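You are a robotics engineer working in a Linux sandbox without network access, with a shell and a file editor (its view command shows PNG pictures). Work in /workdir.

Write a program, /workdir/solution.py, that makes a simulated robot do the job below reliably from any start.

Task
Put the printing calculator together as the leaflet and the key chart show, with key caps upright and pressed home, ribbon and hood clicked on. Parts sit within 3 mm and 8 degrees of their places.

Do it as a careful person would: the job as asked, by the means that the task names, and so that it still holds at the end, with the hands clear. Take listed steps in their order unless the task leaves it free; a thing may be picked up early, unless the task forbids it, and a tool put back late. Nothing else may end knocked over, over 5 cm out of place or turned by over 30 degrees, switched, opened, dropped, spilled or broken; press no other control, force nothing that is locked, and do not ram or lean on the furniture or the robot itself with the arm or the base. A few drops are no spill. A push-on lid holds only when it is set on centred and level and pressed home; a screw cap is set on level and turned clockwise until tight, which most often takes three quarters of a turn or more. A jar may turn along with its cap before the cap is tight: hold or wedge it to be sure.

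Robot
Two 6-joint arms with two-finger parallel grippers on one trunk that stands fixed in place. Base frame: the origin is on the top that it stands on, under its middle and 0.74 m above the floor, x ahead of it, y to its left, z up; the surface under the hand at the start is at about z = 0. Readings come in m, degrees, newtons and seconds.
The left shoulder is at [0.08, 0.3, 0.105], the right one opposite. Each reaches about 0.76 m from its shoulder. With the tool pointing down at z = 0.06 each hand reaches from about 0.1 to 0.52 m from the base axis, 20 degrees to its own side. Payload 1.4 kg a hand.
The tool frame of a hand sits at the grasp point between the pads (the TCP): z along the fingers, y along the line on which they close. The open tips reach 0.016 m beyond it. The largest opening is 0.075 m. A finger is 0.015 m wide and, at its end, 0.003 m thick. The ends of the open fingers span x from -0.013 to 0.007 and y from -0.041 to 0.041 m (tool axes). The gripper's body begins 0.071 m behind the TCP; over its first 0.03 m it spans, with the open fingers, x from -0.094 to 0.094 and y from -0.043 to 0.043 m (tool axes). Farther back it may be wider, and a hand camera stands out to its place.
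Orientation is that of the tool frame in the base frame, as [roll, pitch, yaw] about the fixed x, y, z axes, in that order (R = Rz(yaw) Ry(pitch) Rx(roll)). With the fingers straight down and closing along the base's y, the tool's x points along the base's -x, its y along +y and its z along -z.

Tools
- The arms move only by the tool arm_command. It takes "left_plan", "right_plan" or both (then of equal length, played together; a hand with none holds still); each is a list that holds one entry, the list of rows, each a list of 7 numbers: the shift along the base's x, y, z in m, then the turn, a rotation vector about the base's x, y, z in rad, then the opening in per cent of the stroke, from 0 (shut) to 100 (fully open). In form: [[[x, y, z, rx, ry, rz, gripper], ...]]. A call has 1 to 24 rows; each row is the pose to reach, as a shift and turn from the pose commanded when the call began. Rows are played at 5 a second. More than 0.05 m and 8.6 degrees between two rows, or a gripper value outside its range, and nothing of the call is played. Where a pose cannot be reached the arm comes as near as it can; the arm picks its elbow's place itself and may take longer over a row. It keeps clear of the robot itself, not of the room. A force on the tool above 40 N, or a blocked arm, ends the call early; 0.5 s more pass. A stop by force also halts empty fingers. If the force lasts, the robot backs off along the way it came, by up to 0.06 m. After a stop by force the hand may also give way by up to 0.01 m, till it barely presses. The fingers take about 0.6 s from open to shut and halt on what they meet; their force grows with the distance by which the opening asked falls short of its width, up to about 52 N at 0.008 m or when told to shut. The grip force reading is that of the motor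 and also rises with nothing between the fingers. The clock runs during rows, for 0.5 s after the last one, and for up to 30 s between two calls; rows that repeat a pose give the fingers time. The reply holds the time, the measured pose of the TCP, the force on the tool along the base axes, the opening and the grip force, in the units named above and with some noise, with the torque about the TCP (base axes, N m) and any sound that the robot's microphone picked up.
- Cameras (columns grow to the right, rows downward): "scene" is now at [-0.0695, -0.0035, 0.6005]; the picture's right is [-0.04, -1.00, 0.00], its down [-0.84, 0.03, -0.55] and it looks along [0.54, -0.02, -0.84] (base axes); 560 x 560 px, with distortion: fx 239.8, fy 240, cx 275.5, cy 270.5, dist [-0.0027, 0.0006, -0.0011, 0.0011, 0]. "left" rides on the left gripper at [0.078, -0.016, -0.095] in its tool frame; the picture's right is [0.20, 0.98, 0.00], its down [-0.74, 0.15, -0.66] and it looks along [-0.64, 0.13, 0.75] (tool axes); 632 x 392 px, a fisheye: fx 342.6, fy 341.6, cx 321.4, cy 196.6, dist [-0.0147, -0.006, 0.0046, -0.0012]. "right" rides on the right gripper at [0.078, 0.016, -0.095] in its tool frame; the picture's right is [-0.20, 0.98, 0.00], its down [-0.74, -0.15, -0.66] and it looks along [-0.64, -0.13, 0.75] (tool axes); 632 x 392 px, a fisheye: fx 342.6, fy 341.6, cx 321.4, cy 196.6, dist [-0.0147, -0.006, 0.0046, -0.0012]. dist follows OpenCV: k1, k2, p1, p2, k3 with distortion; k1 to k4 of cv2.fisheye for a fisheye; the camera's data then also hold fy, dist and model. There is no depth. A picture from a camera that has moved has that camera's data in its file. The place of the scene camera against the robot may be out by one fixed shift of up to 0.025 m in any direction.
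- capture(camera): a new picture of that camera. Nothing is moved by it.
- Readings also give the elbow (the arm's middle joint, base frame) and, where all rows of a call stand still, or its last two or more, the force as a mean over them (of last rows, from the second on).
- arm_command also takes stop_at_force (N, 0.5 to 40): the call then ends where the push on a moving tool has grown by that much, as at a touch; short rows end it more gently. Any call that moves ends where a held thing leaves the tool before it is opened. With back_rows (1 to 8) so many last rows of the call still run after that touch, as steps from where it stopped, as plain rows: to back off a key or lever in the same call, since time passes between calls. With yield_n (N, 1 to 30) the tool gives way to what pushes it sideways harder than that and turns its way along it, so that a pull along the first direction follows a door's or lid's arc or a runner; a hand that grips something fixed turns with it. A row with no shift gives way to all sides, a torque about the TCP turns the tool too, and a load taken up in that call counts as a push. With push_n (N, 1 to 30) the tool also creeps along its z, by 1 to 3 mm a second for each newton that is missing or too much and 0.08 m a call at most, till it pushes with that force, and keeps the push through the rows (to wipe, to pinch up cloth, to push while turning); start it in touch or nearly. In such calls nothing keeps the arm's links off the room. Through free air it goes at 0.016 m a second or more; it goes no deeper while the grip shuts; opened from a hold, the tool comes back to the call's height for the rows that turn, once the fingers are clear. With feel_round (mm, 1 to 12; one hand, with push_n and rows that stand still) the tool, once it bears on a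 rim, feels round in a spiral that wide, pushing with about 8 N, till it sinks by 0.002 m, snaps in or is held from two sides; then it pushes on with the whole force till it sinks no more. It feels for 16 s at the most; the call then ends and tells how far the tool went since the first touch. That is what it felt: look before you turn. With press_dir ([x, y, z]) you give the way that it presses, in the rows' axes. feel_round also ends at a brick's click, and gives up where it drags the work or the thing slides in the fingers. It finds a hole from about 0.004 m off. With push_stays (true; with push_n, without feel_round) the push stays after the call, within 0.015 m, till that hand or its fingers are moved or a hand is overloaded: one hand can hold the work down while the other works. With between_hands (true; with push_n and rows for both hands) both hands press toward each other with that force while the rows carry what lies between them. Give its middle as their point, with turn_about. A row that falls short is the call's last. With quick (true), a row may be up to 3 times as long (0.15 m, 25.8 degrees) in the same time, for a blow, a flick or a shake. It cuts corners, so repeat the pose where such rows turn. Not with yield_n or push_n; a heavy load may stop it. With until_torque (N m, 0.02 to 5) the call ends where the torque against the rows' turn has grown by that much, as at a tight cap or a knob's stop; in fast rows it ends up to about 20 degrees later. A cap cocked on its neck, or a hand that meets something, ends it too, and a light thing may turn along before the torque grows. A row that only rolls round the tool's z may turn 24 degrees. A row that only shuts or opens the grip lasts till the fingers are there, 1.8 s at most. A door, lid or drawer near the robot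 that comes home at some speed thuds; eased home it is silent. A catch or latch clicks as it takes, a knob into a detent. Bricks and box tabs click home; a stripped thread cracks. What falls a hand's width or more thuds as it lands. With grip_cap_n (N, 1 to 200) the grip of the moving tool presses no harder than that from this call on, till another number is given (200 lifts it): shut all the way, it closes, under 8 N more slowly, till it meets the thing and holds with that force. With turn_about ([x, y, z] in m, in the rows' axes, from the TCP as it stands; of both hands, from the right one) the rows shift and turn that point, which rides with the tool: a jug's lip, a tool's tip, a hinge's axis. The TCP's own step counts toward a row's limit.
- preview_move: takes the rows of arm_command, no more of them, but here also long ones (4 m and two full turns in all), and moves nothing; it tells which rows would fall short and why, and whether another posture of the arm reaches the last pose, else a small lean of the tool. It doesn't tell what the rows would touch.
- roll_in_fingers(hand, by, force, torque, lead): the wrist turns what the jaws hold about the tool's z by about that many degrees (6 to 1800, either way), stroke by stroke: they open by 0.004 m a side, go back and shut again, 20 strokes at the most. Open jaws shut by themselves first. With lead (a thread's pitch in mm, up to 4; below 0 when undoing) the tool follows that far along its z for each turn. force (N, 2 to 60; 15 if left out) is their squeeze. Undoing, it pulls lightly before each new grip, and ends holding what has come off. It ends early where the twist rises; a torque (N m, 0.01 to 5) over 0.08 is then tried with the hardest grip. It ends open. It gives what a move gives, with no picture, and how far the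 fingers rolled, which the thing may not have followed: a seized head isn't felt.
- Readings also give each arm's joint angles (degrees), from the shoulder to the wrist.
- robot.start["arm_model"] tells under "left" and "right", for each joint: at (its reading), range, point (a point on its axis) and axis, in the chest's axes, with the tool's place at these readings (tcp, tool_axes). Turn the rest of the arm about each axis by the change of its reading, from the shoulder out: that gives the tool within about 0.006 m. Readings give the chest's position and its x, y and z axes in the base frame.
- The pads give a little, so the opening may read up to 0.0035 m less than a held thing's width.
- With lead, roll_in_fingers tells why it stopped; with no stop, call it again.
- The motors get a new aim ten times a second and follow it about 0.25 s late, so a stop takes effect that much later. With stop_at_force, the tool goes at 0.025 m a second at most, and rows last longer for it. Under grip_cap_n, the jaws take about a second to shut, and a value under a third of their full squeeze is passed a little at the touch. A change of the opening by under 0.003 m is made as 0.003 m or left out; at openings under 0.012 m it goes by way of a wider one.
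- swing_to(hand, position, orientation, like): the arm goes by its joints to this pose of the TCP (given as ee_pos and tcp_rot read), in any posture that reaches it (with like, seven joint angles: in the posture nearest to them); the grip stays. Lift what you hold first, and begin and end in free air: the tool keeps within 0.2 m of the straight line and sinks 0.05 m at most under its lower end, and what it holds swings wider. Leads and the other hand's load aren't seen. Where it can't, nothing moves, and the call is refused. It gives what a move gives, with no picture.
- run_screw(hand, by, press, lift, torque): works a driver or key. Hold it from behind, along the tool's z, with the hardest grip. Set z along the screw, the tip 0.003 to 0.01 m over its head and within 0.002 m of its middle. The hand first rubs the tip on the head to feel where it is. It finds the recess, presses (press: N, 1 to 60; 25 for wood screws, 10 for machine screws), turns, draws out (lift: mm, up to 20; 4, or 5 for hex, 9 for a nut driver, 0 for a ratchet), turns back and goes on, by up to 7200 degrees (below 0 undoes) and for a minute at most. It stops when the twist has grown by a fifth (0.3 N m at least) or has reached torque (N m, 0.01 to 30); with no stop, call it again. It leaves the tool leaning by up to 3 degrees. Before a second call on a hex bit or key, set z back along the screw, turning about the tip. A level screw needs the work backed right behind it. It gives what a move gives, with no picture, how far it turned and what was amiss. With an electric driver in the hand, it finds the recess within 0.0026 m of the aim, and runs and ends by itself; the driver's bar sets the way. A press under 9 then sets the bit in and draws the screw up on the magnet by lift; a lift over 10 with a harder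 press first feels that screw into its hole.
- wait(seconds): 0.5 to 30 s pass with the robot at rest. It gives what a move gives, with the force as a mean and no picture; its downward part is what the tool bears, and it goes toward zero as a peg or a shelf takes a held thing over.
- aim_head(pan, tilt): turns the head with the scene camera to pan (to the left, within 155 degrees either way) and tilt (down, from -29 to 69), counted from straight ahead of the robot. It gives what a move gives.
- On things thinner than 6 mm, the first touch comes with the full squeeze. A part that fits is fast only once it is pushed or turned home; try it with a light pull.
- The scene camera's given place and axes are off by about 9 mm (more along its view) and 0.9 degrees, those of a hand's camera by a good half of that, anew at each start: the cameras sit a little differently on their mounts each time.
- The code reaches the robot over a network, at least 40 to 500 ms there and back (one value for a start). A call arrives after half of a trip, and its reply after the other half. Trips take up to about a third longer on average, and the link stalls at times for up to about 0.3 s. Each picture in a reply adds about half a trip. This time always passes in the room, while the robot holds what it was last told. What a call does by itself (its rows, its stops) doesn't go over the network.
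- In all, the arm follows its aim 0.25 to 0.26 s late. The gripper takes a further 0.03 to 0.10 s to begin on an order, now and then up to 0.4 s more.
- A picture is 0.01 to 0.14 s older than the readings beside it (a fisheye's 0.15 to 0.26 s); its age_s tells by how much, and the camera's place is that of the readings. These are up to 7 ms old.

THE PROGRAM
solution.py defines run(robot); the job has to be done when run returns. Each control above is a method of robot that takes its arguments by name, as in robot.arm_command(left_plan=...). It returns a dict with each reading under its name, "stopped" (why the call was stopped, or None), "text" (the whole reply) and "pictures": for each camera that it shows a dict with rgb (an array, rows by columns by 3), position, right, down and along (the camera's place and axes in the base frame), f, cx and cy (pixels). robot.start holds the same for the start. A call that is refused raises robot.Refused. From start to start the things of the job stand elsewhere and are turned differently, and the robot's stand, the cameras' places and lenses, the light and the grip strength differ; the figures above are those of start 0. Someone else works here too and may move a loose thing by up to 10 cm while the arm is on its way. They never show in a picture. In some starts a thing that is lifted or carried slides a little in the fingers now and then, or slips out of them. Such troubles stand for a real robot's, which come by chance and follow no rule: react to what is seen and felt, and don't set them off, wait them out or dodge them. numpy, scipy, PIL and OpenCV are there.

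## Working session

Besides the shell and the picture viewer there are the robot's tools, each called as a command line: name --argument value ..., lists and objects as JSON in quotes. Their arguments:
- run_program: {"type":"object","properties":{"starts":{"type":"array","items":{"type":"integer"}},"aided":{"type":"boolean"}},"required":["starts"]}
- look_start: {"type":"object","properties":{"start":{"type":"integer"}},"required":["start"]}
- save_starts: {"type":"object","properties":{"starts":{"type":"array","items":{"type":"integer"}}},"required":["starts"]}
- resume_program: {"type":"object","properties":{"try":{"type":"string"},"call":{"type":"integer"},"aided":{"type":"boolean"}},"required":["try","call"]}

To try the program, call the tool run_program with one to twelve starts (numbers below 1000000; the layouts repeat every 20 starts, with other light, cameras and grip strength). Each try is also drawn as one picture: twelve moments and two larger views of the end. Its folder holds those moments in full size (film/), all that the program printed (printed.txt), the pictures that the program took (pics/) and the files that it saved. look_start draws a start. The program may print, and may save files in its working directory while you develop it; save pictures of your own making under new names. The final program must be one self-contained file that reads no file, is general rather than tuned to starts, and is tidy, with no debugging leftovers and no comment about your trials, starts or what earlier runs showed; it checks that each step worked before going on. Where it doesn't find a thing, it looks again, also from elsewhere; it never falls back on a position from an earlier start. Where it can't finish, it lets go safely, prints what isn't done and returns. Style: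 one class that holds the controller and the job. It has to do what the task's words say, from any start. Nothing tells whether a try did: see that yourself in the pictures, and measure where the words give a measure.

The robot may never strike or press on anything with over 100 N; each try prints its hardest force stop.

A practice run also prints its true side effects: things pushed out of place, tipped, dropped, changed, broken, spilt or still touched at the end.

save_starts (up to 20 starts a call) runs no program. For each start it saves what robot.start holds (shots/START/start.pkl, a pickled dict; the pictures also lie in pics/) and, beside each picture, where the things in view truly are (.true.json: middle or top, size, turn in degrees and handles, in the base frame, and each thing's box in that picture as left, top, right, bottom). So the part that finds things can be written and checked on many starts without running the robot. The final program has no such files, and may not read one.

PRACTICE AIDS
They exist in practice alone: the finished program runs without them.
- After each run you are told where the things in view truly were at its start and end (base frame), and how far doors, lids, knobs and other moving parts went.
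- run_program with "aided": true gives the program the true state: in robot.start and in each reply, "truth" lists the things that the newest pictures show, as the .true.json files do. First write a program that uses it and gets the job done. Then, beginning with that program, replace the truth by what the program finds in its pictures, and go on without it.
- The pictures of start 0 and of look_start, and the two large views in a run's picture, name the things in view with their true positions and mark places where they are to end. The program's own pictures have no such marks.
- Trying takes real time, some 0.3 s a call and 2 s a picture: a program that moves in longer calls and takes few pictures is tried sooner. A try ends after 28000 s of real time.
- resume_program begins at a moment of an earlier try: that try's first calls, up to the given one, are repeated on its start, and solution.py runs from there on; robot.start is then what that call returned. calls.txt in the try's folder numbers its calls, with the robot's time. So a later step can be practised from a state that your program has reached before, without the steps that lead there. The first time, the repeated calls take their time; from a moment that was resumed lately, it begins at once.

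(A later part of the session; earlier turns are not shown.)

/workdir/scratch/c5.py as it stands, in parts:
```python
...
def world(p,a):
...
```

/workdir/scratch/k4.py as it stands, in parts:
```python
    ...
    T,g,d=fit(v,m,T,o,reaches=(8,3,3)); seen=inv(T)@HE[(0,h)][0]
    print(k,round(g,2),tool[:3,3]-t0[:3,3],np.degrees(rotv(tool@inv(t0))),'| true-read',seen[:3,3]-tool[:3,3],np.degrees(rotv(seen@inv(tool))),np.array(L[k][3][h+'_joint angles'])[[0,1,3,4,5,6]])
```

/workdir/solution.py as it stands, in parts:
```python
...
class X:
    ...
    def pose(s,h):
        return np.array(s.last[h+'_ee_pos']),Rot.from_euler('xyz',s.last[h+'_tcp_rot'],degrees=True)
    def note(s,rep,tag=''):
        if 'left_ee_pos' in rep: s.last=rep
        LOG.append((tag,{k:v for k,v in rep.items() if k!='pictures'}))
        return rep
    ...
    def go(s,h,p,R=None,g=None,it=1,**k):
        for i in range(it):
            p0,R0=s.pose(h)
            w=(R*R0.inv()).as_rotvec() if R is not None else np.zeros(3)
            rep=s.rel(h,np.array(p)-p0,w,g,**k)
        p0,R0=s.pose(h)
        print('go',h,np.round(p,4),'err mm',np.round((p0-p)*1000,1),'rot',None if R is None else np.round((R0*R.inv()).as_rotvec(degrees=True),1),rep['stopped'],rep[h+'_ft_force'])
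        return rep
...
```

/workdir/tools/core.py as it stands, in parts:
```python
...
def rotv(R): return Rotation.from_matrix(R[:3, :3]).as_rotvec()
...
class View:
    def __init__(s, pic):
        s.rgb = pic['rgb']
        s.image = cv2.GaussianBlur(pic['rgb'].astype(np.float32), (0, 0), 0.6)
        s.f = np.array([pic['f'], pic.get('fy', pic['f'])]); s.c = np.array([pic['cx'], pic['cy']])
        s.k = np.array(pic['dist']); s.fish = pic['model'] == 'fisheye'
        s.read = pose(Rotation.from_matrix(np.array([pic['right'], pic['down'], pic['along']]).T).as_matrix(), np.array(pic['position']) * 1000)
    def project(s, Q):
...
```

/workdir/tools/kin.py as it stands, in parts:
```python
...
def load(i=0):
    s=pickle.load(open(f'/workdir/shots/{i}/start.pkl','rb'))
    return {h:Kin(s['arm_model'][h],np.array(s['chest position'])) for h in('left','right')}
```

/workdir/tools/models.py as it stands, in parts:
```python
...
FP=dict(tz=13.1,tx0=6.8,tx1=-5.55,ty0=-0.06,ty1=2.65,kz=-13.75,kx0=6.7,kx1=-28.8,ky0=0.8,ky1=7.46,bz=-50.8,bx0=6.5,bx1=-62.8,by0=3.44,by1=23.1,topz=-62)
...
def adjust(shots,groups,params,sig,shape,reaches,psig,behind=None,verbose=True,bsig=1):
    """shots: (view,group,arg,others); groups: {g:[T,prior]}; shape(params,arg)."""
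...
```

View /workdir/scratch/z1.png

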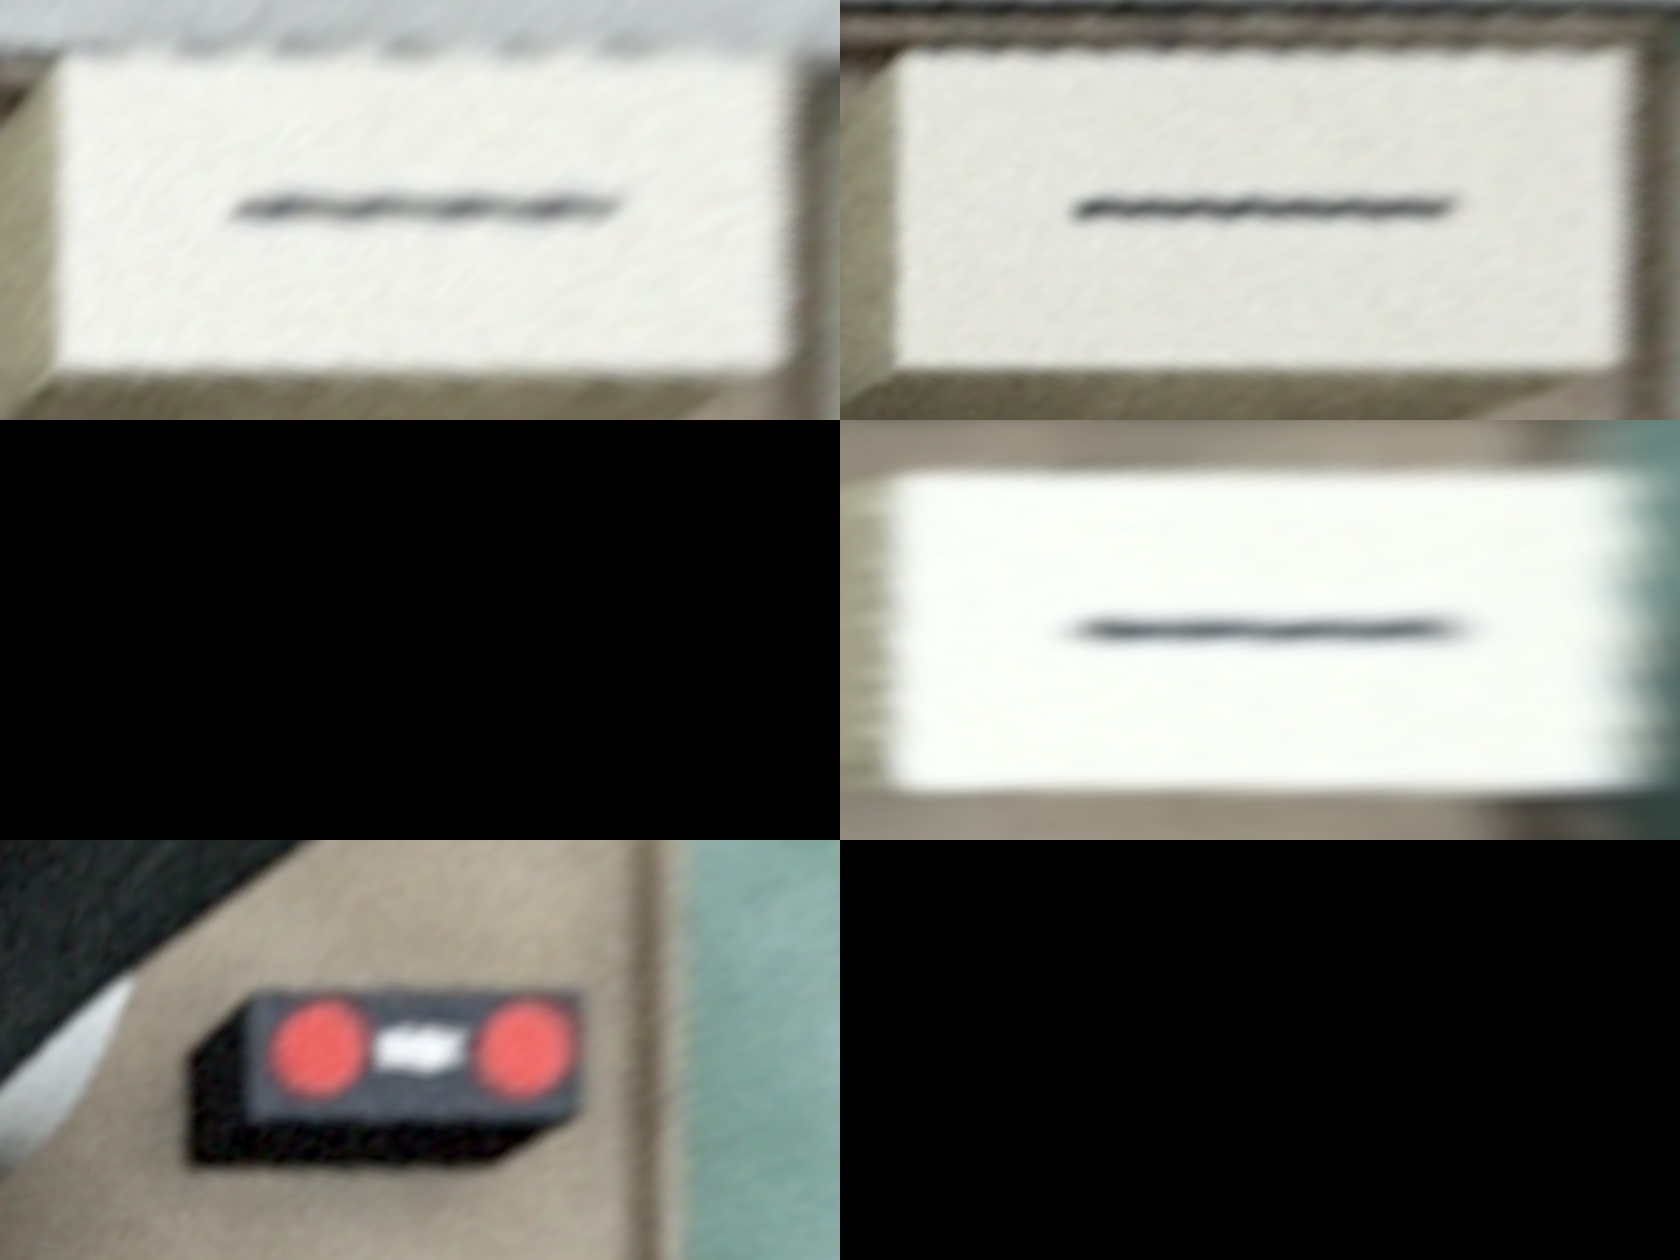

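View /workdir/scratch/z.png

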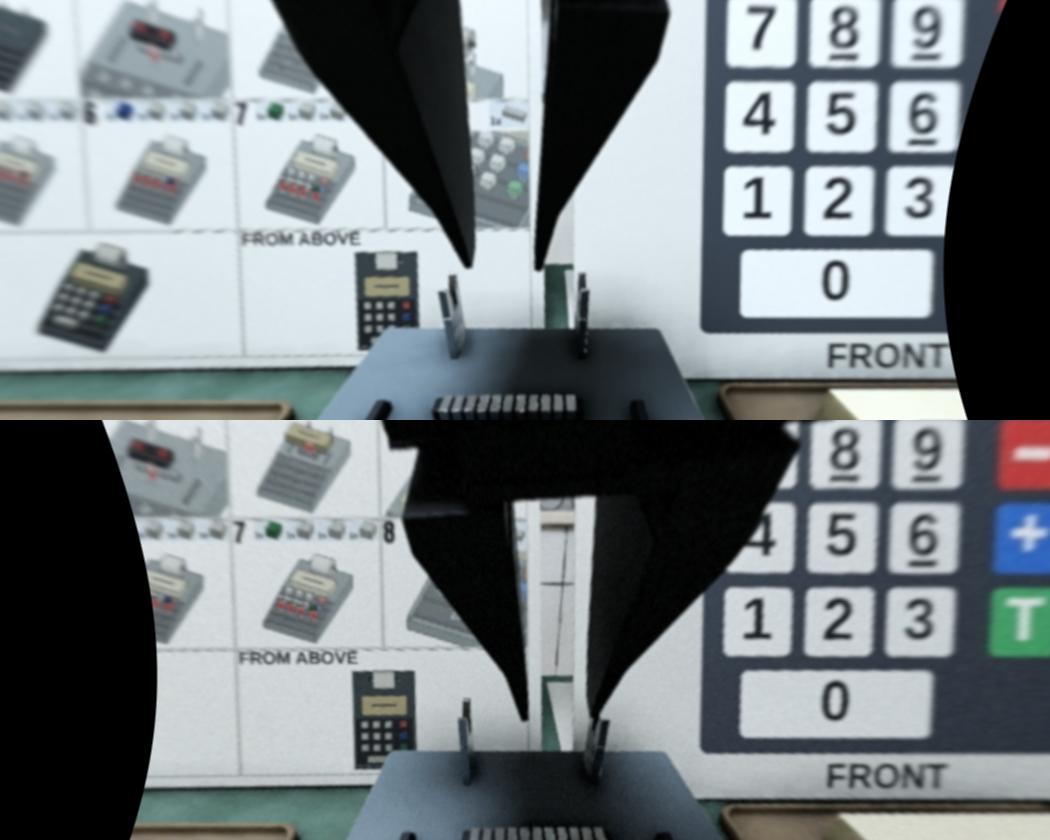

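```bash
cd /workdir && ls src && cat > src/a_geometry.py <<'EOF'
"""Puts the printing calculator together: ribbon, hood, paper roll, then the key caps row by row.

Lengths are in mm and poses are 4x4 matrices. Places are given in the calculator's frame: the
origin lies on the table under its body, x points to its back, y to its left and z up.
"""
from types import SimpleNamespace as Record

import cv2
import numpy as np
from scipy.spatial import ConvexHull
from scipy.spatial.transform import Rotation

# ---------------------------------------------------------------- poses

UP = np.array([0.0, 0.0, 1.0])
norm = np.linalg.norm


def unit(v):
    return v / (norm(v, axis=-1, keepdims=True) + 1e-12)


def pose(rotation=None, position=(0, 0, 0)):
    T = np.eye(4)
    if rotation is not None:
        T[:3, :3] = rotation
    T[:3, 3] = position
    return T


def inv(T):
    return pose(T[:3, :3].T, -T[:3, :3].T @ T[:3, 3])


def apply(T, points):
    return np.asarray(points, float) @ T[:3, :3].T + T[:3, 3]


def rotation_of(vector):
    return cv2.Rodrigues(np.array(vector, float))[0]


def vector_of(T):
    return Rotation.from_matrix(T[:3, :3]).as_rotvec()


def turned(x=0.0, y=0.0, z=0.0):
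    """The pose that turns by so many degrees about the fixed x, y and z axes."""
    return pose(Rotation.from_euler('xyz', [x, y, z], degrees=True).as_matrix())


def shifted(x=0.0, y=0.0, z=0.0):
    return pose(None, (x, y, z))


def twist(step):
    return pose(rotation_of(step[3:]), step[:3])


def untwist(T):
    return np.r_[T[:3, 3], vector_of(T)]


def stepped(T, step):
    """T shifted, and turned about its own origin, along the axes of the frame that it is given in."""
    return pose(rotation_of(step[3:]) @ T[:3, :3], T[:3, 3] + step[:3])


def step_between(start, end):
    return np.r_[end[:3, 3] - start[:3, 3], vector_of(end @ inv(start))]


def gap_between(start, end):
    """Distance in mm and angle in degrees."""
    step = step_between(start, end)
    return norm(step[:3]), np.degrees(norm(step[3:]))


def heading(T):
    return np.degrees(np.arctan2(T[1, 0], T[0, 0]))


def grid(*axes):
    return np.stack(np.meshgrid(*axes, indexing='ij'), -1).reshape(-1, len(axes)).astype(float)


def spread(half, step):
    return np.arange(-half, half + step / 2, step)


# ---------------------------------------------------------------- arm kinematics

JOINTS = [0, 1, 3, 4, 5, 6]


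def chain_of(model, chest):
    return Record(zero=np.radians(model['at'])[JOINTS],
                  limits=np.radians(model['range'])[JOINTS],
                  points=(np.array(model['point'])[JOINTS] + chest) * 1000,
                  axes=unit(np.array(model['axis'], float)[JOINTS]),
                  tool=pose(Rotation.from_matrix(np.transpose(model['tool_axes'])).as_matrix(),
                            (np.array(model['tcp']) + chest) * 1000))


def forward(chain, joints):
    """The tool's pose in the base frame, and its Jacobian."""
    T, axes, points = np.eye(4), [], []
    for axis, point, angle in zip(chain.axes, chain.points, joints - chain.zero):
        axes.append(T[:3, :3] @ axis)
        points.append(apply(T, point))
        R = rotation_of(axis * angle)
        T = T @ pose(R, point - R @ point)
    T = T @ chain.tool
    return T, np.vstack([np.cross(axes, T[:3, 3] - points).T, np.transpose(axes)])


def solve_joints(chain, goal):
    """Joint angles for a pose, and the degrees left to the nearest limit (below 0: out of reach)."""
    joints, weight = chain.zero.copy(), np.repeat([1.0, 200.0], 3)
    for _ in range(25):
        T, J = forward(chain, joints)
        error, J = step_between(T, goal) * weight, J * weight[:, None]
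        if norm(error) < 0.05:
            room = np.minimum(joints - chain.limits[:, 0], chain.limits[:, 1] - joints)
            return joints, np.degrees(room.min())
        change = J.T @ np.linalg.solve(J @ J.T + 10 * np.eye(6), error)
        joints += change * min(1, 0.5 / np.abs(change).max())
    return joints, -90.0


def error_basis(chain, joints):
    """How joint offsets, the arm's footing, the hand's seating and sag move the tool off its reading."""
    T, J = forward(chain, joints)
    footing = np.eye(6)
    footing[:3, 3:] = np.cross(np.eye(3), T[:3, 3] - chain.points[0]).T
    return np.hstack([J, footing, np.kron(np.eye(2), T[:3, :3]), J[:, 1:4] * J[2, 1:4] / 1000])


ERROR_SPREAD = np.r_[[0.035] * 6, 25, 25, 4, 0.01, 0.01, 0.04, [2] * 3, [0.01] * 3, [0.06] * 3]


EOF
cat > src/b_vision.py <<'EOF'
# ---------------------------------------------------------------- cameras

GAMMA = 1.8


def view_of(picture):
    axes = np.transpose([picture['right'], picture['down'], picture['along']])
    rgb = picture['rgb'].astype(np.float32)
    return Record(rgb=cv2.GaussianBlur(rgb, (0, 0), 0.6),
                  light=cv2.GaussianBlur(255 * (rgb / 255) ** GAMMA, (0, 0), 0.6),
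                  focal=np.array([picture['f'], picture.get('fy', picture['f'])]),
                  centre=np.array([picture['cx'], picture['cy']]),
                  dist=np.array(picture.get('dist', [0.0] * 4)),
                  fisheye=picture.get('model') == 'fisheye',
                  read=pose(Rotation.from_matrix(axes).as_matrix(), np.array(picture['position']) * 1000))


def distortion(view, t):
    k, t2 = view.dist, t * t
    return 1 + t2 * (k[0] + t2 * (k[1] + (t2 * (k[2] + t2 * k[3]) if view.fisheye else 0)))


def project(view, points):
    r = np.hypot(points[..., 0], points[..., 1]) + 1e-9
    t = np.arctan2(r, points[..., 2]) if view.fisheye else r / np.maximum(points[..., 2], 1e-3)
    return points[..., :2] * (t * distortion(view, t) / r)[..., None] * view.focal + view.centre


def rays(view, pixels):
    m = (pixels - view.centre) / view.focal
    t = d = norm(m, axis=-1) + 1e-9
    for _ in range(4):
        t = d / distortion(view, t)
    t = t if view.fisheye else np.arctan(t)
    return np.concatenate([m * (np.sin(t) / d)[..., None], np.cos(t)[..., None]], -1)


def inside(view, pixels, margin=4):
    return ((pixels > margin) & (pixels < np.array(view.rgb.shape[1::-1]) - 1 - margin)).all(-1)


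def sample(image, pixels, kind=cv2.INTER_LINEAR):
    pixels = pixels.astype(np.float32)
    return cv2.remap(image, pixels[..., 0], pixels[..., 1], kind, borderMode=cv2.BORDER_REPLICATE)


def camera_mount(hand):
    """Where a hand's camera is meant to sit in the tool frame."""
    s = 1 if hand == 'left' else -1
    axes = np.transpose([[0.2029 * s, 0.9792, 0], [-0.7384, 0.153 * s, -0.6568], [-0.6431, 0.1333 * s, 0.7541]])
    return pose(Rotation.from_matrix(axes).as_matrix(), (78, -16.2 * s, -95.2))


# ---------------------------------------------------------------- edge models

def solid(corners, colour, shade=0.5, spacing=3.0):
    """A convex body with points along its edges; shade is the brightness of its sides against its top."""
    corners = np.array(corners, float)
    hull = ConvexHull(corners)
    planes, face = np.unique(np.round(hull.equations, 4) + 0.0, axis=0, return_inverse=True)
    points, along = [], []
    for i, (triangle, neighbours) in enumerate(zip(hull.simplices, hull.neighbors)):
        for k in range(3):
            if spacing and neighbours[k] > i and face[neighbours[k]] != face[i]:
                a, b = corners[np.delete(triangle, k)]
                count = round(norm(b - a) / spacing)
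                points += [a + (b - a) * (j + 1) / (count + 1) for j in range(count)]
                along += [unit(b - a)] * count
    centre = corners.mean(0)
    return Record(corners=corners, planes=planes, centre=centre, radius=norm(corners - centre, axis=1).max(),
                  tones=np.outer(shade + (1 - shade) * np.clip(planes[:, 2], 0, 1), colour),
                  points=np.reshape(points, (-1, 3)), along=np.reshape(along, (-1, 3)))


def model_of(solids, backdrop=None):
    return Record(solids=solids, backdrop=backdrop, points=np.vstack([s.points for s in solids]),
                  along=np.vstack([s.along for s in solids]))


def cast(scene, directions):
    """Depth, tone and index of what the rays meet first; a scene lists (model, pose in the camera)."""
    count = len(directions)
    depth, tone, which = np.full(count, np.inf), np.full((count, 3), np.nan), np.full(count, -1)
    for index, (model, T) in enumerate(scene):
        eye, local = inv(T)[:3, 3], directions @ T[:3, :3]
        for body in model.solids:
            c = body.centre - eye
            i = np.flatnonzero(c @ c - (local @ c) ** 2 < body.radius ** 2)
            if not len(i):
                continue
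            slope = local[i] @ body.planes[:, :3].T + 1e-12
            t = -(body.planes[:, :3] @ eye + body.planes[:, 3]) / slope
            entries = np.where(slope < 0, t, -np.inf)
            entry = entries.max(1)
            hit = (entry > 0) & (entry < np.where(slope > 0, t, np.inf).min(1)) & (entry < depth[i])
            depth[i[hit]], tone[i[hit]], which[i[hit]] = entry[hit], body.tones[entries.argmax(1)[hit]], index
    return depth, tone, which


def visible_edges(view, model, T, others=()):
    """The edge points that should show plainly: model point, pixel, normal and expected change of colour."""
    scene = [(model, T), *others]
    points = apply(T, model.points)
    i = np.flatnonzero(inside(view, project(view, points)) & (points[:, 2] > 10))
    i = i[cast(scene, unit(points[i]))[0] > norm(points[i], axis=1) - 0.7]
    distance, pixels = norm(points[i], axis=1), project(view, points[i])
    tangent = (project(view, points[i] + 0.1 * model.along[i] @ T[:3, :3].T) - pixels) / 0.1
    normal = unit(tangent)[:, ::-1] * [1, -1]
    across = pixels[:, None] + normal[:, None] * np.array([[-2.4], [-0.4], [0.4], [2.4]])
    depth, tone, which = cast(scene, rays(view, across).reshape(-1, 3))
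    depth, tone, which = depth.reshape(-1, 4), tone.reshape(-1, 4, 3), which.reshape(-1, 4)
    if model.backdrop is not None:
        tone[which < 0] = model.backdrop
    unknown = np.isnan(tone[:, 1:3, 0]).any(1)
    tone = np.nan_to_num(tone, nan=-100)
    change = tone[:, 2] - tone[:, 1]
    size = norm(change, axis=1)
    alone = norm(tone[:, 0] - tone[:, 1], axis=1) + norm(tone[:, 3] - tone[:, 2], axis=1) < 0.6 * size
    strong = unknown | (size > norm(tone[:, 2] + tone[:, 1], axis=1) / 8)
    sideways = norm(tangent, axis=1) * distance > 0.3 * view.focal[0]
    covered = ((which > 0) & (depth < distance[:, None] - 1)).any(1)
    keep = alone & strong & sideways & ~covered
    return Record(points=model.points[i[keep]], pixels=pixels[keep], normal=normal[keep],
                  change=np.where(unknown[:, None], 0, unit(change))[keep])


def edge_peaks(view, edges, reach):
    """Offsets and contrasts of the three strongest picture edges across each model edge."""
    offsets = spread(reach + 1.5, 0.5)
    line = edges.pixels[:, None] + edges.normal[:, None] * offsets[:, None]
    side = 1.2 * edges.normal[:, None, ::-1] * [1, -1]
    profile = sum(sample(view.light, line + k * side, cv2.INTER_CUBIC) for k in (-1, 0, 1)) / 3
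    slope = profile[:, 4:] - profile[:, :-4]
    level = np.maximum((profile[:, 4:] + profile[:, :-4]).mean(2) / 510, 0.004) ** (1 / GAMMA)
    response = np.where(edges.change.any(1)[:, None], (slope * edges.change[:, None]).sum(2), norm(slope, axis=2))
    contrast = response / (np.sqrt(3) * GAMMA * level ** (GAMMA - 1) * (255 * level + 14))
    a, b, c = response[:, :-2], response[:, 1:-1], response[:, 2:]
    contrast = np.where((b > a) & (b >= c) & (contrast[:, 1:-1] > 0.11), contrast[:, 1:-1], 0)
    at = offsets[3:-3] + np.clip(0.25 * (a - c) / np.minimum(a - 2 * b + c, -1e-6), -0.5, 0.5)
    best = np.argsort(-contrast, axis=1)[:, :3]
    return np.take_along_axis(at, best, 1), np.take_along_axis(contrast, best, 1)


def fit(view, model, T, others=(), slack=(20, 20, 20, 0.1, 0.1, 0.1), reaches=(8, 3), prior=None):
    """Refines a model's pose in the camera; slack is how far it may lie off the prior, in its own axes."""
    prior = T if prior is None else prior
    stiffness = np.diag(1 / np.square(slack)) if np.ndim(slack) == 1 else np.linalg.inv(slack)
    for reach in reaches:
        edges = visible_edges(view, model, T, others)
        if len(edges.points) < 6:
            return Record(pose=T, share=0.0, count=0, information=stiffness)
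        at, contrast = edge_peaks(view, edges, reach)
        rows = np.arange(len(at))
        for scale in np.geomspace(0.7 * reach, 0.7, 7):
            points = apply(T, edges.points)
            pixels = project(view, points)
            pull = np.transpose([((project(view, points + 0.01 * axis) - pixels) * edges.normal).sum(1) / 0.01
                                 for axis in T[:3, :3].T])
            J = np.hstack([pull, np.cross(edges.points, pull)])
            error = at - ((pixels - edges.pixels) * edges.normal).sum(1)[:, None]
            weight = 2 * np.minimum(contrast, 0.5) / (1 + (error / scale) ** 2) ** 2
            best = weight.argmax(1)
            error, weight = error[rows, best], weight[rows, best]
            information = J.T @ (J * weight[:, None])
            T = T @ twist(np.linalg.solve(information + stiffness,
                                          J.T @ (weight * error) - stiffness @ untwist(inv(prior) @ T)))
    good = (np.abs(error) < 1) & (weight > 0)
    return Record(pose=T, share=good.mean(), count=good.sum(), information=information)


def search(view, model, T, candidates, others=(), count=3, blur=2.0):
    """Of many poses near T, those that bring the model's edges best onto the picture's."""
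    edges = visible_edges(view, model, T, others)
    if len(edges.points) < 6:
        return [T]
    few = slice(None, None, len(edges.points) // 200 + 1)
    grey = np.log(cv2.GaussianBlur(view.rgb.mean(2), (0, 0), blur) + 14)
    slope = np.dstack(np.gradient(grey)[::-1])
    pixels = project(view, edges.points[few] @ candidates[:, :3, :3].transpose(0, 2, 1) + candidates[:, None, :3, 3])
    across, sign = (sample(slope, pixels) * edges.normal[few]).sum(2), np.sign(edges.change[few].sum(1))
    score = np.clip(np.where(sign == 0, np.abs(across) / 2, across * sign), -0.1 / blur, 0.2 / blur).mean(1)
    found = []
    for _ in range(count):
        best = score.argmax()
        found.append(candidates[best])
        score[np.abs(pixels[:, ::5] - pixels[best, ::5]).mean((1, 2)) < 2 * blur] = -np.inf
    return found


def twists(steps):
    T = np.tile(np.eye(4), (len(steps), 1, 1))
    T[:, :3, :3], T[:, :3, 3] = Rotation.from_rotvec(steps[:, 3:]).as_matrix(), steps[:, :3]
    return T


def best_of(fits):
    return max(fits, key=lambda f: f.share)


EOF
cat > scratch/f3.py <<'EOF'
import sys; sys.path.insert(0,'tools')
from models import *; import core
np.set_printoptions(suppress=True,linewidth=160,precision=2)
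gam=1.8
def resp(view,uv,n,want,reach):
    s=np.arange(-reach-1.5,reach+1.6,.5)
    line=uv[:,None]+n[:,None]*s[:,None]; t=n[:,None,::-1]*[1,-1]
    prof=(view.sample(line-t*1.2)+view.sample(line)+view.sample(line+t*1.2))/3
    g=prof[:,4:]-prof[:,:-4]
    lev=np.maximum((prof[:,4:]+prof[:,:-4]).mean(2)/2,1)/255
    level=gam*lev**(1-1/gam)*(lev**(1/gam)*255+14)
    r=np.where(want.any(1)[:,None],(g*want[:,None]).sum(2),np.linalg.norm(g,axis=2))/1.732
    return s[2:-2],r,level,g.mean(2)
core.edge_response=resp
L=pickle.load(open('runs/006_start0/log.pkl','rb'))['pics']; BG=(120,120,120)
shots=[]; P,groups=pickle.load(open('scratch/FP.pkl','rb'))
for tag,h,p,s,t in L[:6]+L[7:13]: shots.append((View(p),(0,h),round(s[h+'_opening']*1000,1),()))
for i in range(20):
    s=pickle.load(open(f'shots/{i}/start.pkl','rb'))
    for h in('left','right'): shots.append((View(s['pictures'][h]),(i,h),75.0,()))
for v,*_ in shots: v.image=cv2.GaussianBlur(255*(v.rgb.astype(np.float32)/255)**gam,(0,0),.6)
P,st=adjust(shots,groups,P,{k:5 for k in FP if k not in('topz',)},finger,(4,3,3,3),(4,4,4,.006,.006,.006),BG,bsig=.01)
print(np.array(st))
A=np.array([np.r_[inv(T)[:3,3]-inv(T0)[:3,3],np.degrees(rotv(inv(T0)@T))] for T,T0 in groups.values()]); print(A.mean(0),A.std(0),A[:2])
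pickle.dump((P,groups),open('scratch/FP2.pkl','wb'))
EOF
python scratch/f3.py
```

```text
reach 4 inl 0.894 bias -0.0
reach 3 inl 0.893 bias -0.0
reach 3 inl 0.893 bias -0.0
reach 3 inl 0.893 bias -0.0
tz=13.06(0.64) tx0=7.00(0.62) tx1=-5.41(0.64) ty0=-0.22(0.06) ty1=2.76(0.08) kz=-13.63(0.66) kx0=6.84(0.61) kx1=-28.59(0.66) ky0=0.63(0.05) ky1=7.52(0.09) bz=-50.77(0.63) bx0=6.71(0.62) bx1=-62.79(0.74) by0=3.28(0.08) by1=23.08(0.14)
[0.94 0.9  0.93 0.92 0.91 0.9  0.93 0.92 0.93 0.95 0.93 0.81 0.96 0.88 0.96 0.8  0.92 0.92 0.91 0.83 0.96 0.87 0.97 0.9  0.94 0.76 0.93 0.94 0.92 0.84 0.88
 0.61 0.97 0.77 0.95 0.89 0.95 0.85 0.89 0.78 0.95 0.8  0.88 0.83 0.92 0.89 0.97 0.86 0.9  0.85 0.96 0.89]
[ 0.01  0.48  0.03 -0.05  0.01  0.06] [4.78 2.95 4.92 0.26 0.24 0.2 ] [[ 9.31  0.09  2.63 -0.06 -0.01 -0.06]
 [ 0.62 -0.71 -6.2  -0.27 -0.6   0.73]]
```

```bash
cd /workdir && cat > src/c_shapes.py <<'EOF'
# ---------------------------------------------------------------- the things

TRAY_FLOOR = 4.0
DECK = 50.0
KEY_CHART = (('7', '8', '9', '-'), ('4', '5', '6', '+'), ('1', '2', '3', 'T'), (None, '0', None, None))
KEY_COLUMNS = (52.0, 21.0, -10.0, -50.0)
KEY_ROWS = ((-12.0, 44.0), (-43.0, 38.0), (-74.0, 32.0), (-105.0, 26.0))
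KEY_COLOURS = {'-': (205, 45, 45), '+': (45, 95, 205), 'T': (50, 170, 90)}
STEM_PLATE, STEM_TOP = 6.45, 14.0
FINGER_TIP = np.array([0.8, 0.0, 13.1])
WIDEST = 75.0

WHITE, CREAM, BLACK, STEEL = (225, 225, 225), (230, 225, 190), (30, 32, 38), (150, 152, 155)
CASE, KEYPAD, FINGER = (125, 145, 160), (48, 50, 60), (22, 24, 24)


def block(xs, ys, zs):
    return [(x, y, z) for x in xs for y in ys for z in zs]


def square(x, y, half, *levels):
    return block((x - half, x + half), (y - half, y + half), levels)


def calculator_model():
    solids = [solid(block((4.65, 127.8), (-81.45, 81.45), (0, DECK)), CASE),
              solid(block((-123.7, -120.3), (-76.3, 76.3), (0, 19.7)), CASE),
              solid(block((51.15, 58.8), (-29.8, 29.8), (DECK, DECK + 8.8)), (110, 110, 112)),
              solid(square(35, 0, 2.9, DECK, DECK + 6.3), STEEL, spacing=1.5)]
    cheek = ((-123.7, 0), (-123.7, 26.1), (4.65, 48.4), (4.65, 0))
    rail = ((-2.85, 0), (2.85, 0), (-2.85, 5.1), (2.85, 5.1), (-0.5, 7.5), (0.5, 7.5))
    prong = ((10.9, 23.5), (4.7, 23.5), (4.7, 32), (8.4, 38.8), (10.9, 38.8))
    for s in (1, -1):
        fork = (s * 30.7, s * 34.4)
        solids += [solid([(x, s * y, z) for x, z in cheek for y in (76.3, 81.45)], CASE),
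                   solid([(x, s * 53.45 + y, DECK + z) for x in (16.8, 61.1) for y, z in rail], BLACK, 0.8),
                   solid(block((96.1, 117.9), fork, (DECK, DECK + 23.5)), STEEL, 0.75)]
        solids += [solid([(107 + t * x, y, DECK + z) for x, z in prong for y in fork], STEEL, 0.75) for t in (1, -1)]
    for (x, z), keys in zip(KEY_ROWS, KEY_CHART):
        solids.append(solid(block((x - 15.5, x + 16.65), (-76.3, 76.3), (0, z)), KEYPAD, 0.3))
        for y, key in zip(KEY_COLUMNS, keys):
            if key:
                peg = square(x, y, 2.76, z + STEM_PLATE, z + 12.6) + square(x, y, 1.9, z + STEM_TOP)
                solids += [solid(square(x, y, 5.4, z, z + STEM_PLATE), STEEL, 0.2, 2.1), solid(peg, STEEL, 0.6, 2)]
    return model_of(solids)


def finger_rings(opening, side):
    """Cross-sections of a finger in the tool frame, from its tip to its root."""
    rings = ((13.1, -5.4, 7.0, -0.2, 2.75), (-13.6, -28.6, 6.85, 0.65, 7.5),
             (-50.8, -62.8, 6.7, 3.3, 23.1), (-62.0, -62.8, 6.7, 3.3, 23.1))
    return [block((x0, x1), (side * (opening / 2 + y0), side * (opening / 2 + y1)), (z,))
            for z, x0, x1, y0, y1 in rings]


def hand_model(opening):
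    solids = [solid(block((-90, 12), (-65, 65), (-100, -62)), FINGER, 1, 0)]
    for side in (1, -1):
        rings = finger_rings(opening, side)
        solids += [solid(a + b, FINGER, 1) for a, b in zip(rings, rings[1:])]
    return model_of(solids, backdrop=(120, 120, 120))


def cylinder(radius, half, sides):
    angles = np.linspace(0, 2 * np.pi, sides, endpoint=False)
    return [(radius * np.cos(a), y, radius * np.sin(a)) for a in angles for y in (-half, half)]


def box_part(name, size, colour, seat, rounding, spacing):
    """A part's own frame lies at its middle, turned as it is to sit on the calculator."""
    half = np.array(size) / 2
    corners = block(*zip(rounding - half, half - rounding))
    return Record(name=name, half=half, colour=colour, seat=shifted(*seat) @ shifted(z=half[2]),
                  model=model_of([solid(corners, colour, 0.55, spacing)]))


def parts_in_order():
    roll = model_of([solid(cylinder(24, 28, 36), WHITE, 0.8, 4), solid(cylinder(4, 40, 12), BLACK, 0.8, 2)])
    parts = [box_part('ribbon', (22, 56, 15), BLACK, (35, 0, DECK), (0.2, 0.3, 0.3), 2),
             box_part('hood', (52, 120, 24), CREAM, (39, 0, DECK), (0, 0, 0.2), 3),
             Record(name='roll', half=np.array([24.0, 28.0, 24.0]), colour=WHITE,
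                    seat=shifted(107, 0, DECK + 27.5), model=roll)]
    for (x, z), keys in zip(KEY_ROWS, KEY_CHART):
        parts += [box_part(key, (17, 50 if key == '0' else 17, 13), KEY_COLOURS.get(key, WHITE),
                           (x, y, z + STEM_PLATE), (0.15, 0.15, 0.4), 1.5) for y, key in zip(KEY_COLUMNS, keys) if key]
    return parts


EOF
cat > scratch/base.py <<'EOF'
import pickle
def down(yaw=0.0, lean=0.0):
    return turned(z=yaw) @ turned(y=-lean) @ turned(y=180)
np.set_printoptions(suppress=True,linewidth=200,precision=2)
def show(T): return f'{T[:3,3]} {Rotation.from_matrix(T[:3,:3]).as_euler("xyz",degrees=True)}'
NAMES=dict(zero='0',one='1',two='2',three='3',four='4',five='5',six='6',seven='7',eight='8',nine='9',plus='+',minus='-',total='T',printer='hood',paper='roll',ribbon='ribbon')
class X:
    def __init__(s,robot,world=(350,0,0)):
        s.robot=robot; s.reply=robot.start; s.world=shifted(*world); s.n=0; s.log=[]; s.truth={}
        s.calc=calculator_model(); s.parts={p.name:p for p in parts_in_order()}; s.placed=[]
        chest=np.array([0,0,.105]); s.arms={}
        s.note(robot.start)
        model=robot.start.get('arm_model') or MODEL
        for h in('left','right'):
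            a=s.arms[h]=Record(hand=h,chain=chain_of(model[h],chest),error=np.zeros(len(ERROR_SPREAD)),doubt=np.diag(ERROR_SPREAD**2),eye=inv(camera_mount(h)),grip=75.,held=None,bias=np.zeros(3))
            v=view_of(robot.start['pictures'][h]); m=hand_model(s.opening(a)); r=spread(21,1.5)
            c=twists(grid(r,r,spread(20,4),[0],[0],[0]))@a.eye
            f=best_of(fit(v,m,T,slack=(6,6,6,.01,.01,.01),prior=a.eye,reaches=(8,4,3)) for T in search(v,m,a.eye,c,blur=3))
            a.eye=f.pose; print('eye',h,f.share,inv(a.eye)[:3,3]-camera_mount(h)[:3,3])
    def note(s,rep):
        if 'left_ee_pos' in rep: s.reply=rep
        for t in rep.get('truth') or []:
            s.truth[NAMES[t['name'].split()[0]]]=t
        return rep
    def true(s,name):
        t=s.truth[name]; p=s.parts[name]
        z=t['foot_top_z']; return inv(s.world)@shifted(t['centre'][0]*1000,t['centre'][1]*1000,z[0]*1000+p.half[2])@turned(z=t['yaw']+90)
    def opening(s,a): return s.reply[a.hand+'_opening']*1000
    def joints(s,a): return np.radians(s.reply[a.hand+'_joint angles'])[JOINTS]
    def read(s,a): return shifted(*(np.array(s.reply[a.hand+'_ee_pos'])*1000+a.bias))@turned(*s.reply[a.hand+'_tcp_rot'])
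    def force(s,a): return np.array(s.reply.get(a.hand+'_mean force',s.reply[a.hand+'_ft_force']))
    def tool(s,a,read=None):
        return inv(s.world)@stepped(s.read(a) if read is None else read,error_basis(a.chain,s.joints(a))@a.error)
    def cmd(s,a,steps,grip=None,**k):
        if grip is not None: a.grip=grip
        rows=[[*(float(v)/1000 for v in st[:3]),*(float(v) for v in st[3:]),float(np.clip(a.grip/WIDEST*100,0,100))] for st in steps]
        s.n+=1; rep=s.note(s.robot.arm_command(**{a.hand+'_plan':[rows]},**k)); s.log.append((s.n,'cmd',a.hand,rows,k,{k:v for k,v in rep.items() if k!='pictures'}))
        extra=[l for l in rep['text'].split('\n') if not l.startswith(('left_','right_','chest','head','clock','left joints','right joints','truth'))]
        if rep['stopped'] or extra: print('   #',s.n,rep['stopped'],extra)
        return rep
    def rel(s,a,step,grip=None,hold=1,pace=30,**k):
        step=np.r_[step,np.zeros(6-len(step))]
        n=max(1,int(np.ceil(max(norm(step[:3])/pace,np.degrees(norm(step[3:]))/7.5)))); m=int(np.ceil(n/(24-hold))); n=int(np.ceil(n/m))
        for j in range(m): rep=s.cmd(a,[step/m*min(i+1,n)/n for i in range(n+hold)],grip,**k)
        return rep
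    def stepto(s,a,goal):
        goal=s.world@goal; q,room=solve_joints(a.chain,goal)
        if room<0: print('   ROOM',room)
        return step_between(s.read(a),stepped(goal,-error_basis(a.chain,q)@a.error))
    def go(s,a,goal,grip=None,tol=4,**k):
        for i in range(3):
            rep=s.rel(a,s.stepto(a,goal),grip,**k)
            if gap_between(s.tool(a),goal)[0]<tol or rep['stopped']: break
        return rep
    def cap(s,cam,tag=''):
        s.n+=1; rep=s.note(s.robot.capture(camera=cam)); s.log.append((s.n,'cap',cam,tag,rep['pictures'][cam],rep.get('truth'),{k:v for k,v in s.reply.items() if k!='pictures'})); return view_of(rep['pictures'][cam])
    def look(s,a,tag='',wide=False,calc=True):
        v=s.cap(a.hand,tag); read=v.read@inv(camera_mount(a.hand))
        a.bias+=.3*(read[:3,3]-s.read(a)[:3,3])
        tool=s.tool(a,read); v.hand=(hand_model(s.opening(a)),a.eye); v.T=a.eye@inv(tool); v.tool=tool; v.share=0
        others=[v.hand]+[(p.model,v.T@p.seat) for p in s.placed]
        if a.held:
            p=a.held; f=fit(v,p.model,a.eye@p.inhand,[v.hand],slack=(3,1,1,.03,.05,.03),reaches=(8,4,3)); v.held=f; v.inhand=inv(a.eye)@f.pose
            others.append((p.model,f.pose))
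        if calc:
            r=spread(36 if wide else 8,2); 
            c=twists(grid(r,r,spread(12,6) if wide else [0],[0],[0],[-.03,0,.03] if wide else [0]))@v.T
            f=best_of(fit(v,s.calc,T,others,reaches=(8,5,3)) for T in search(v,s.calc,v.T,c,others,count=5 if wide else 1,blur=2.5)); v.share=f.share
            if f.share>.5 and f.count>150:
                seen=inv(f.pose)@a.eye; H=error_basis(a.chain,s.joints(a))
                e=step_between(read,s.world@seen)-H@a.error; Kk=a.doubt@H.T@np.linalg.inv(H@a.doubt@H.T+np.diag(np.repeat([.7,.003],3)**2))
                a.error=a.error+Kk@e; a.doubt=a.doubt-Kk@H@a.doubt; v.T=f.pose; v.tool=seen
                v.e=e*np.repeat([1,57.3],3)
            else: print('   no calc',f.share,f.count)
        s.log.append((s.n,'look',a.hand,dict(T=v.T,eye=a.eye,opening=s.opening(a),share=v.share,held=a.held and (a.held.name,v.inhand,v.held.share),placed=[p.name for p in s.placed])))
        return v
    def calibrate(s,a):
        sg=1 if a.hand=='left' else -1
        s.go(a,shifted(-80,sg*200,150)@down(0,0))
        for i,(x,y,z,yaw,lean) in enumerate(((-80,90,130,0,0),(-40,0,110,0,10),(-50,30,120,-80,5))):
            s.go(a,shifted(x,sg*y,z)@down(sg*yaw,lean)); v=s.look(a,'calib',wide=i==0); print('calib',a.hand,round(v.share,2),getattr(v,'e',None))
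        s.go(a,shifted(-80,sg*200,150)@down(0,0))
    def park(s,a):
        s.go(a,shifted(-80,(1 if a.hand=='left' else -1)*330,160)@down(0,0))
    def see(s,a,p,T,tag='see'):
        v=s.look(a,tag,calc=False); r=spread(8,1.5)
        c=v.T@T@twists(grid(r,r,[0],[0],[0],[0]))
        f=best_of(fit(v,p.model,t,[v.hand],slack=(10,10,.01,1e-3,1e-3,.2),prior=v.T@T,reaches=(6,3)) for t in search(v,p.model,v.T@T,c,[v.hand]))
        T2=inv(v.T)@f.pose; print('  see',p.name,round(f.share,2),show(T2),'truth',show(s.true(p.name))); return T2
    def pick(s,a,p,grasp,width,force=200):
        """grasp: tool in part frame"""
        T=s.true(p.name); t=s.tool(a)
        s.go(a,shifted(z=max(t[2,3],120)-t[2,3])@t); g=T@grasp
        s.go(a,shifted(z=120-g[2,3])@g,grip=min(75,width+26))
        s.go(a,shifted(z=30+p.half[2])@g); s.cap(a.hand); T=s.true(p.name); g=T@grasp; s.go(a,shifted(z=30+p.half[2])@g)
        T=s.see(a,p,T); s.go(a,shifted(z=10)@T@grasp,tol=2); T=s.see(a,p,T)
        s.go(a,T@grasp,tol=1.5,stop_at_force=12); print('  at grasp',show(inv(T)@s.tool(a)),s.force(a))
        s.rel(a,[0,0,0],grip=0,hold=5,grip_cap_n=force); print('  closed',s.opening(a),s.reply[a.hand+'_grasp_force'])
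        p.inhand=inv(s.tool(a))@T; p.inhand[1,3]=0; a.held=p; print('  expected in hand',show(p.inhand))
        s.rel(a,[0,0,40]); v=s.look(a,'held',calc=False); print('  seen in hand',show(v.inhand),v.held.share,s.opening(a)); p.inhand=v.inhand
        t=s.tool(a); s.go(a,shifted(z=125-t[2,3])@t)
    def save(s): pickle.dump(s.log,open('log.pkl','wb'))
EOF
cat > scratch/e4.py <<'EOF'
def run(robot):
    x=X(robot)
    try:
        L,R=x.arms['left'],x.arms['right']
        x.park(R); x.park(L); x.calibrate(R); x.park(R); x.calibrate(L)
        # where the finger tips meet the tray
        for pos in ((-36,214),(24,274)):
            x.go(L,shifted(*pos,120)@down(),grip=12); x.go(L,shifted(*pos,27)@down())
            for i in range(9):
                x.rel(L,[0,0,-2],hold=2); print('touch',x.tool(L)[:3,3],x.force(L))
            x.rel(L,[0,0,40]); x.go(L,shifted(*pos,120)@down())
        p=x.parts['5']; x.pick(L,p,shifted(z=7.6)@down(0,0),17)
        # underside
        x.go(L,shifted(-20,90,190)@down(-90,50)); x.go(R,shifted(-20,-120,170)@down(90,55),grip=75); x.cap('right','under'); x.cap('scene','under')
        x.go(R,shifted(-20,30,150)@down(90,55)); x.cap('right','under'); x.go(R,shifted(-20,-120,170)@down(90,55)); x.park(R)
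        x.go(L,shifted(-43,21,120)@down())
        goal=shifted(z=14)@p.seat
        def err(tag):
            v=x.look(L,tag); T=v.tool@v.inhand; e=step_between(T,goal); print(tag,'err',e*np.repeat([1,57.3],3),'inhand',show(v.inhand),round(v.share,2),round(v.held.share,2)); return step_between(v.tool,goal@inv(v.inhand))
        x.go(L,goal@inv(p.inhand)); e=err('first')
        J=forward(L.chain,x.joints(L))[1]
        for mode in ('back','dither','dither2'):
            x.rel(L,[3,-3,2]); e=err('upset')
            for i in range(5):
                if mode=='back':
                    b=np.r_[0,0,12,0,0,0]+J@np.radians([1.2,0,0,0,1.5,1.5]); rows=[e+b*f for f in (.6,1,1,1,.8,.6,.45,.3,.2,.1,0,0,0)]
                else:
                    b=np.r_[0,0,4,0,0,0]+J@np.radians([.7,0,0,0,1,1]); b=b+np.r_[J@np.linalg.solve(J,np.r_[2.5,-2.5,0,0,0,0])]*(mode=='dither2')
                    rows=[e+b*f for k in range(10) for f in [(-1)**k*(1-k/10)]*2]+[e]*3
                x.cmd(L,rows); e=err(mode)
        for i in range(14):
            x.rel(L,[0,0,-2],hold=2); err('down'); print('     F',x.force(L))
            if abs(x.force(L)[2])>25: break
        x.rel(L,[0,0,0],grip=26,hold=4); L.held=None; x.rel(L,[0,0,40]); x.cap('left','after'); print(x.truth['5'])
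        x.park(L)
    finally:
        x.save()
EOF
cat > tools/mk.sh <<'EOF'
#!/bin/bash
cd /workdir; cat src/a_geometry.py src/b_vision.py src/c_shapes.py scratch/base.py "$@" > solution.py; python -m py_compile solution.py
EOF
chmod +x tools/mk.sh; tools/mk.sh scratch/e4.py; python - <<'EOF'
import pickle,sys
sys.path.insert(0,'/workdir'); import solution as S
class R: start=pickle.load(open('/workdir/shots/0/start.pkl','rb'))
x=S.X(R)
print([pickle.load(open(f'/workdir/shots/{i}/start.pkl','rb'))['chest axes'][0] for i in range(20)])
for h,g in (('left',S.shifted(-20,90,190)@S.down(-90,50)),('right',S.shifted(-20,30,150)@S.down(90,55)),('right',S.shifted(-20,-120,170)@S.down(90,55))):
    print(S.solve_joints(x.arms[h].chain,x.world@g))
print(S.show(S.down()))
EOF
```

```text
eye left 0.9629629629629629 [ 9.28 -0.28  2.63]
eye right 0.8775510204081632 [ 0.49  0.01 -6.37]
[[1.0, 0.0, 0.0], [1.0, 0.0, 0.0], [1.0, 0.0, 0.0], [1.0, 0.0, 0.0], [1.0, 0.0, 0.0], [1.0, 0.0, 0.0], [1.0, 0.0, 0.0], [1.0, 0.0, 0.0], [1.0, 0.0, 0.0], [1.0, 0.0, 0.0], [1.0, 0.0, 0.0], [1.0, 0.0, 0.0], [1.0, 0.0, 0.0], [1.0, 0.0, 0.0], [1.0, 0.0, 0.0], [1.0, 0.0, 0.0], [1.0, 0.0, 0.0], [1.0, 0.0, 0.0], [1.0, 0.0, 0.0], [1.0, 0.0, 0.0]]
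(array([ 0.39, -0.03,  1.73,  1.02,  0.78, -1.  ]), np.float64(29.48305843596815))
(array([ 0.68,  0.11,  1.83,  0.47,  0.88, -0.62]), np.float64(48.48702367858481))
(array([ 0.25, -0.07,  1.87,  1.  ,  0.65, -1.15]), np.float64(30.6061503409656))
[0. 0. 0.] [180.   0. 180.]
```

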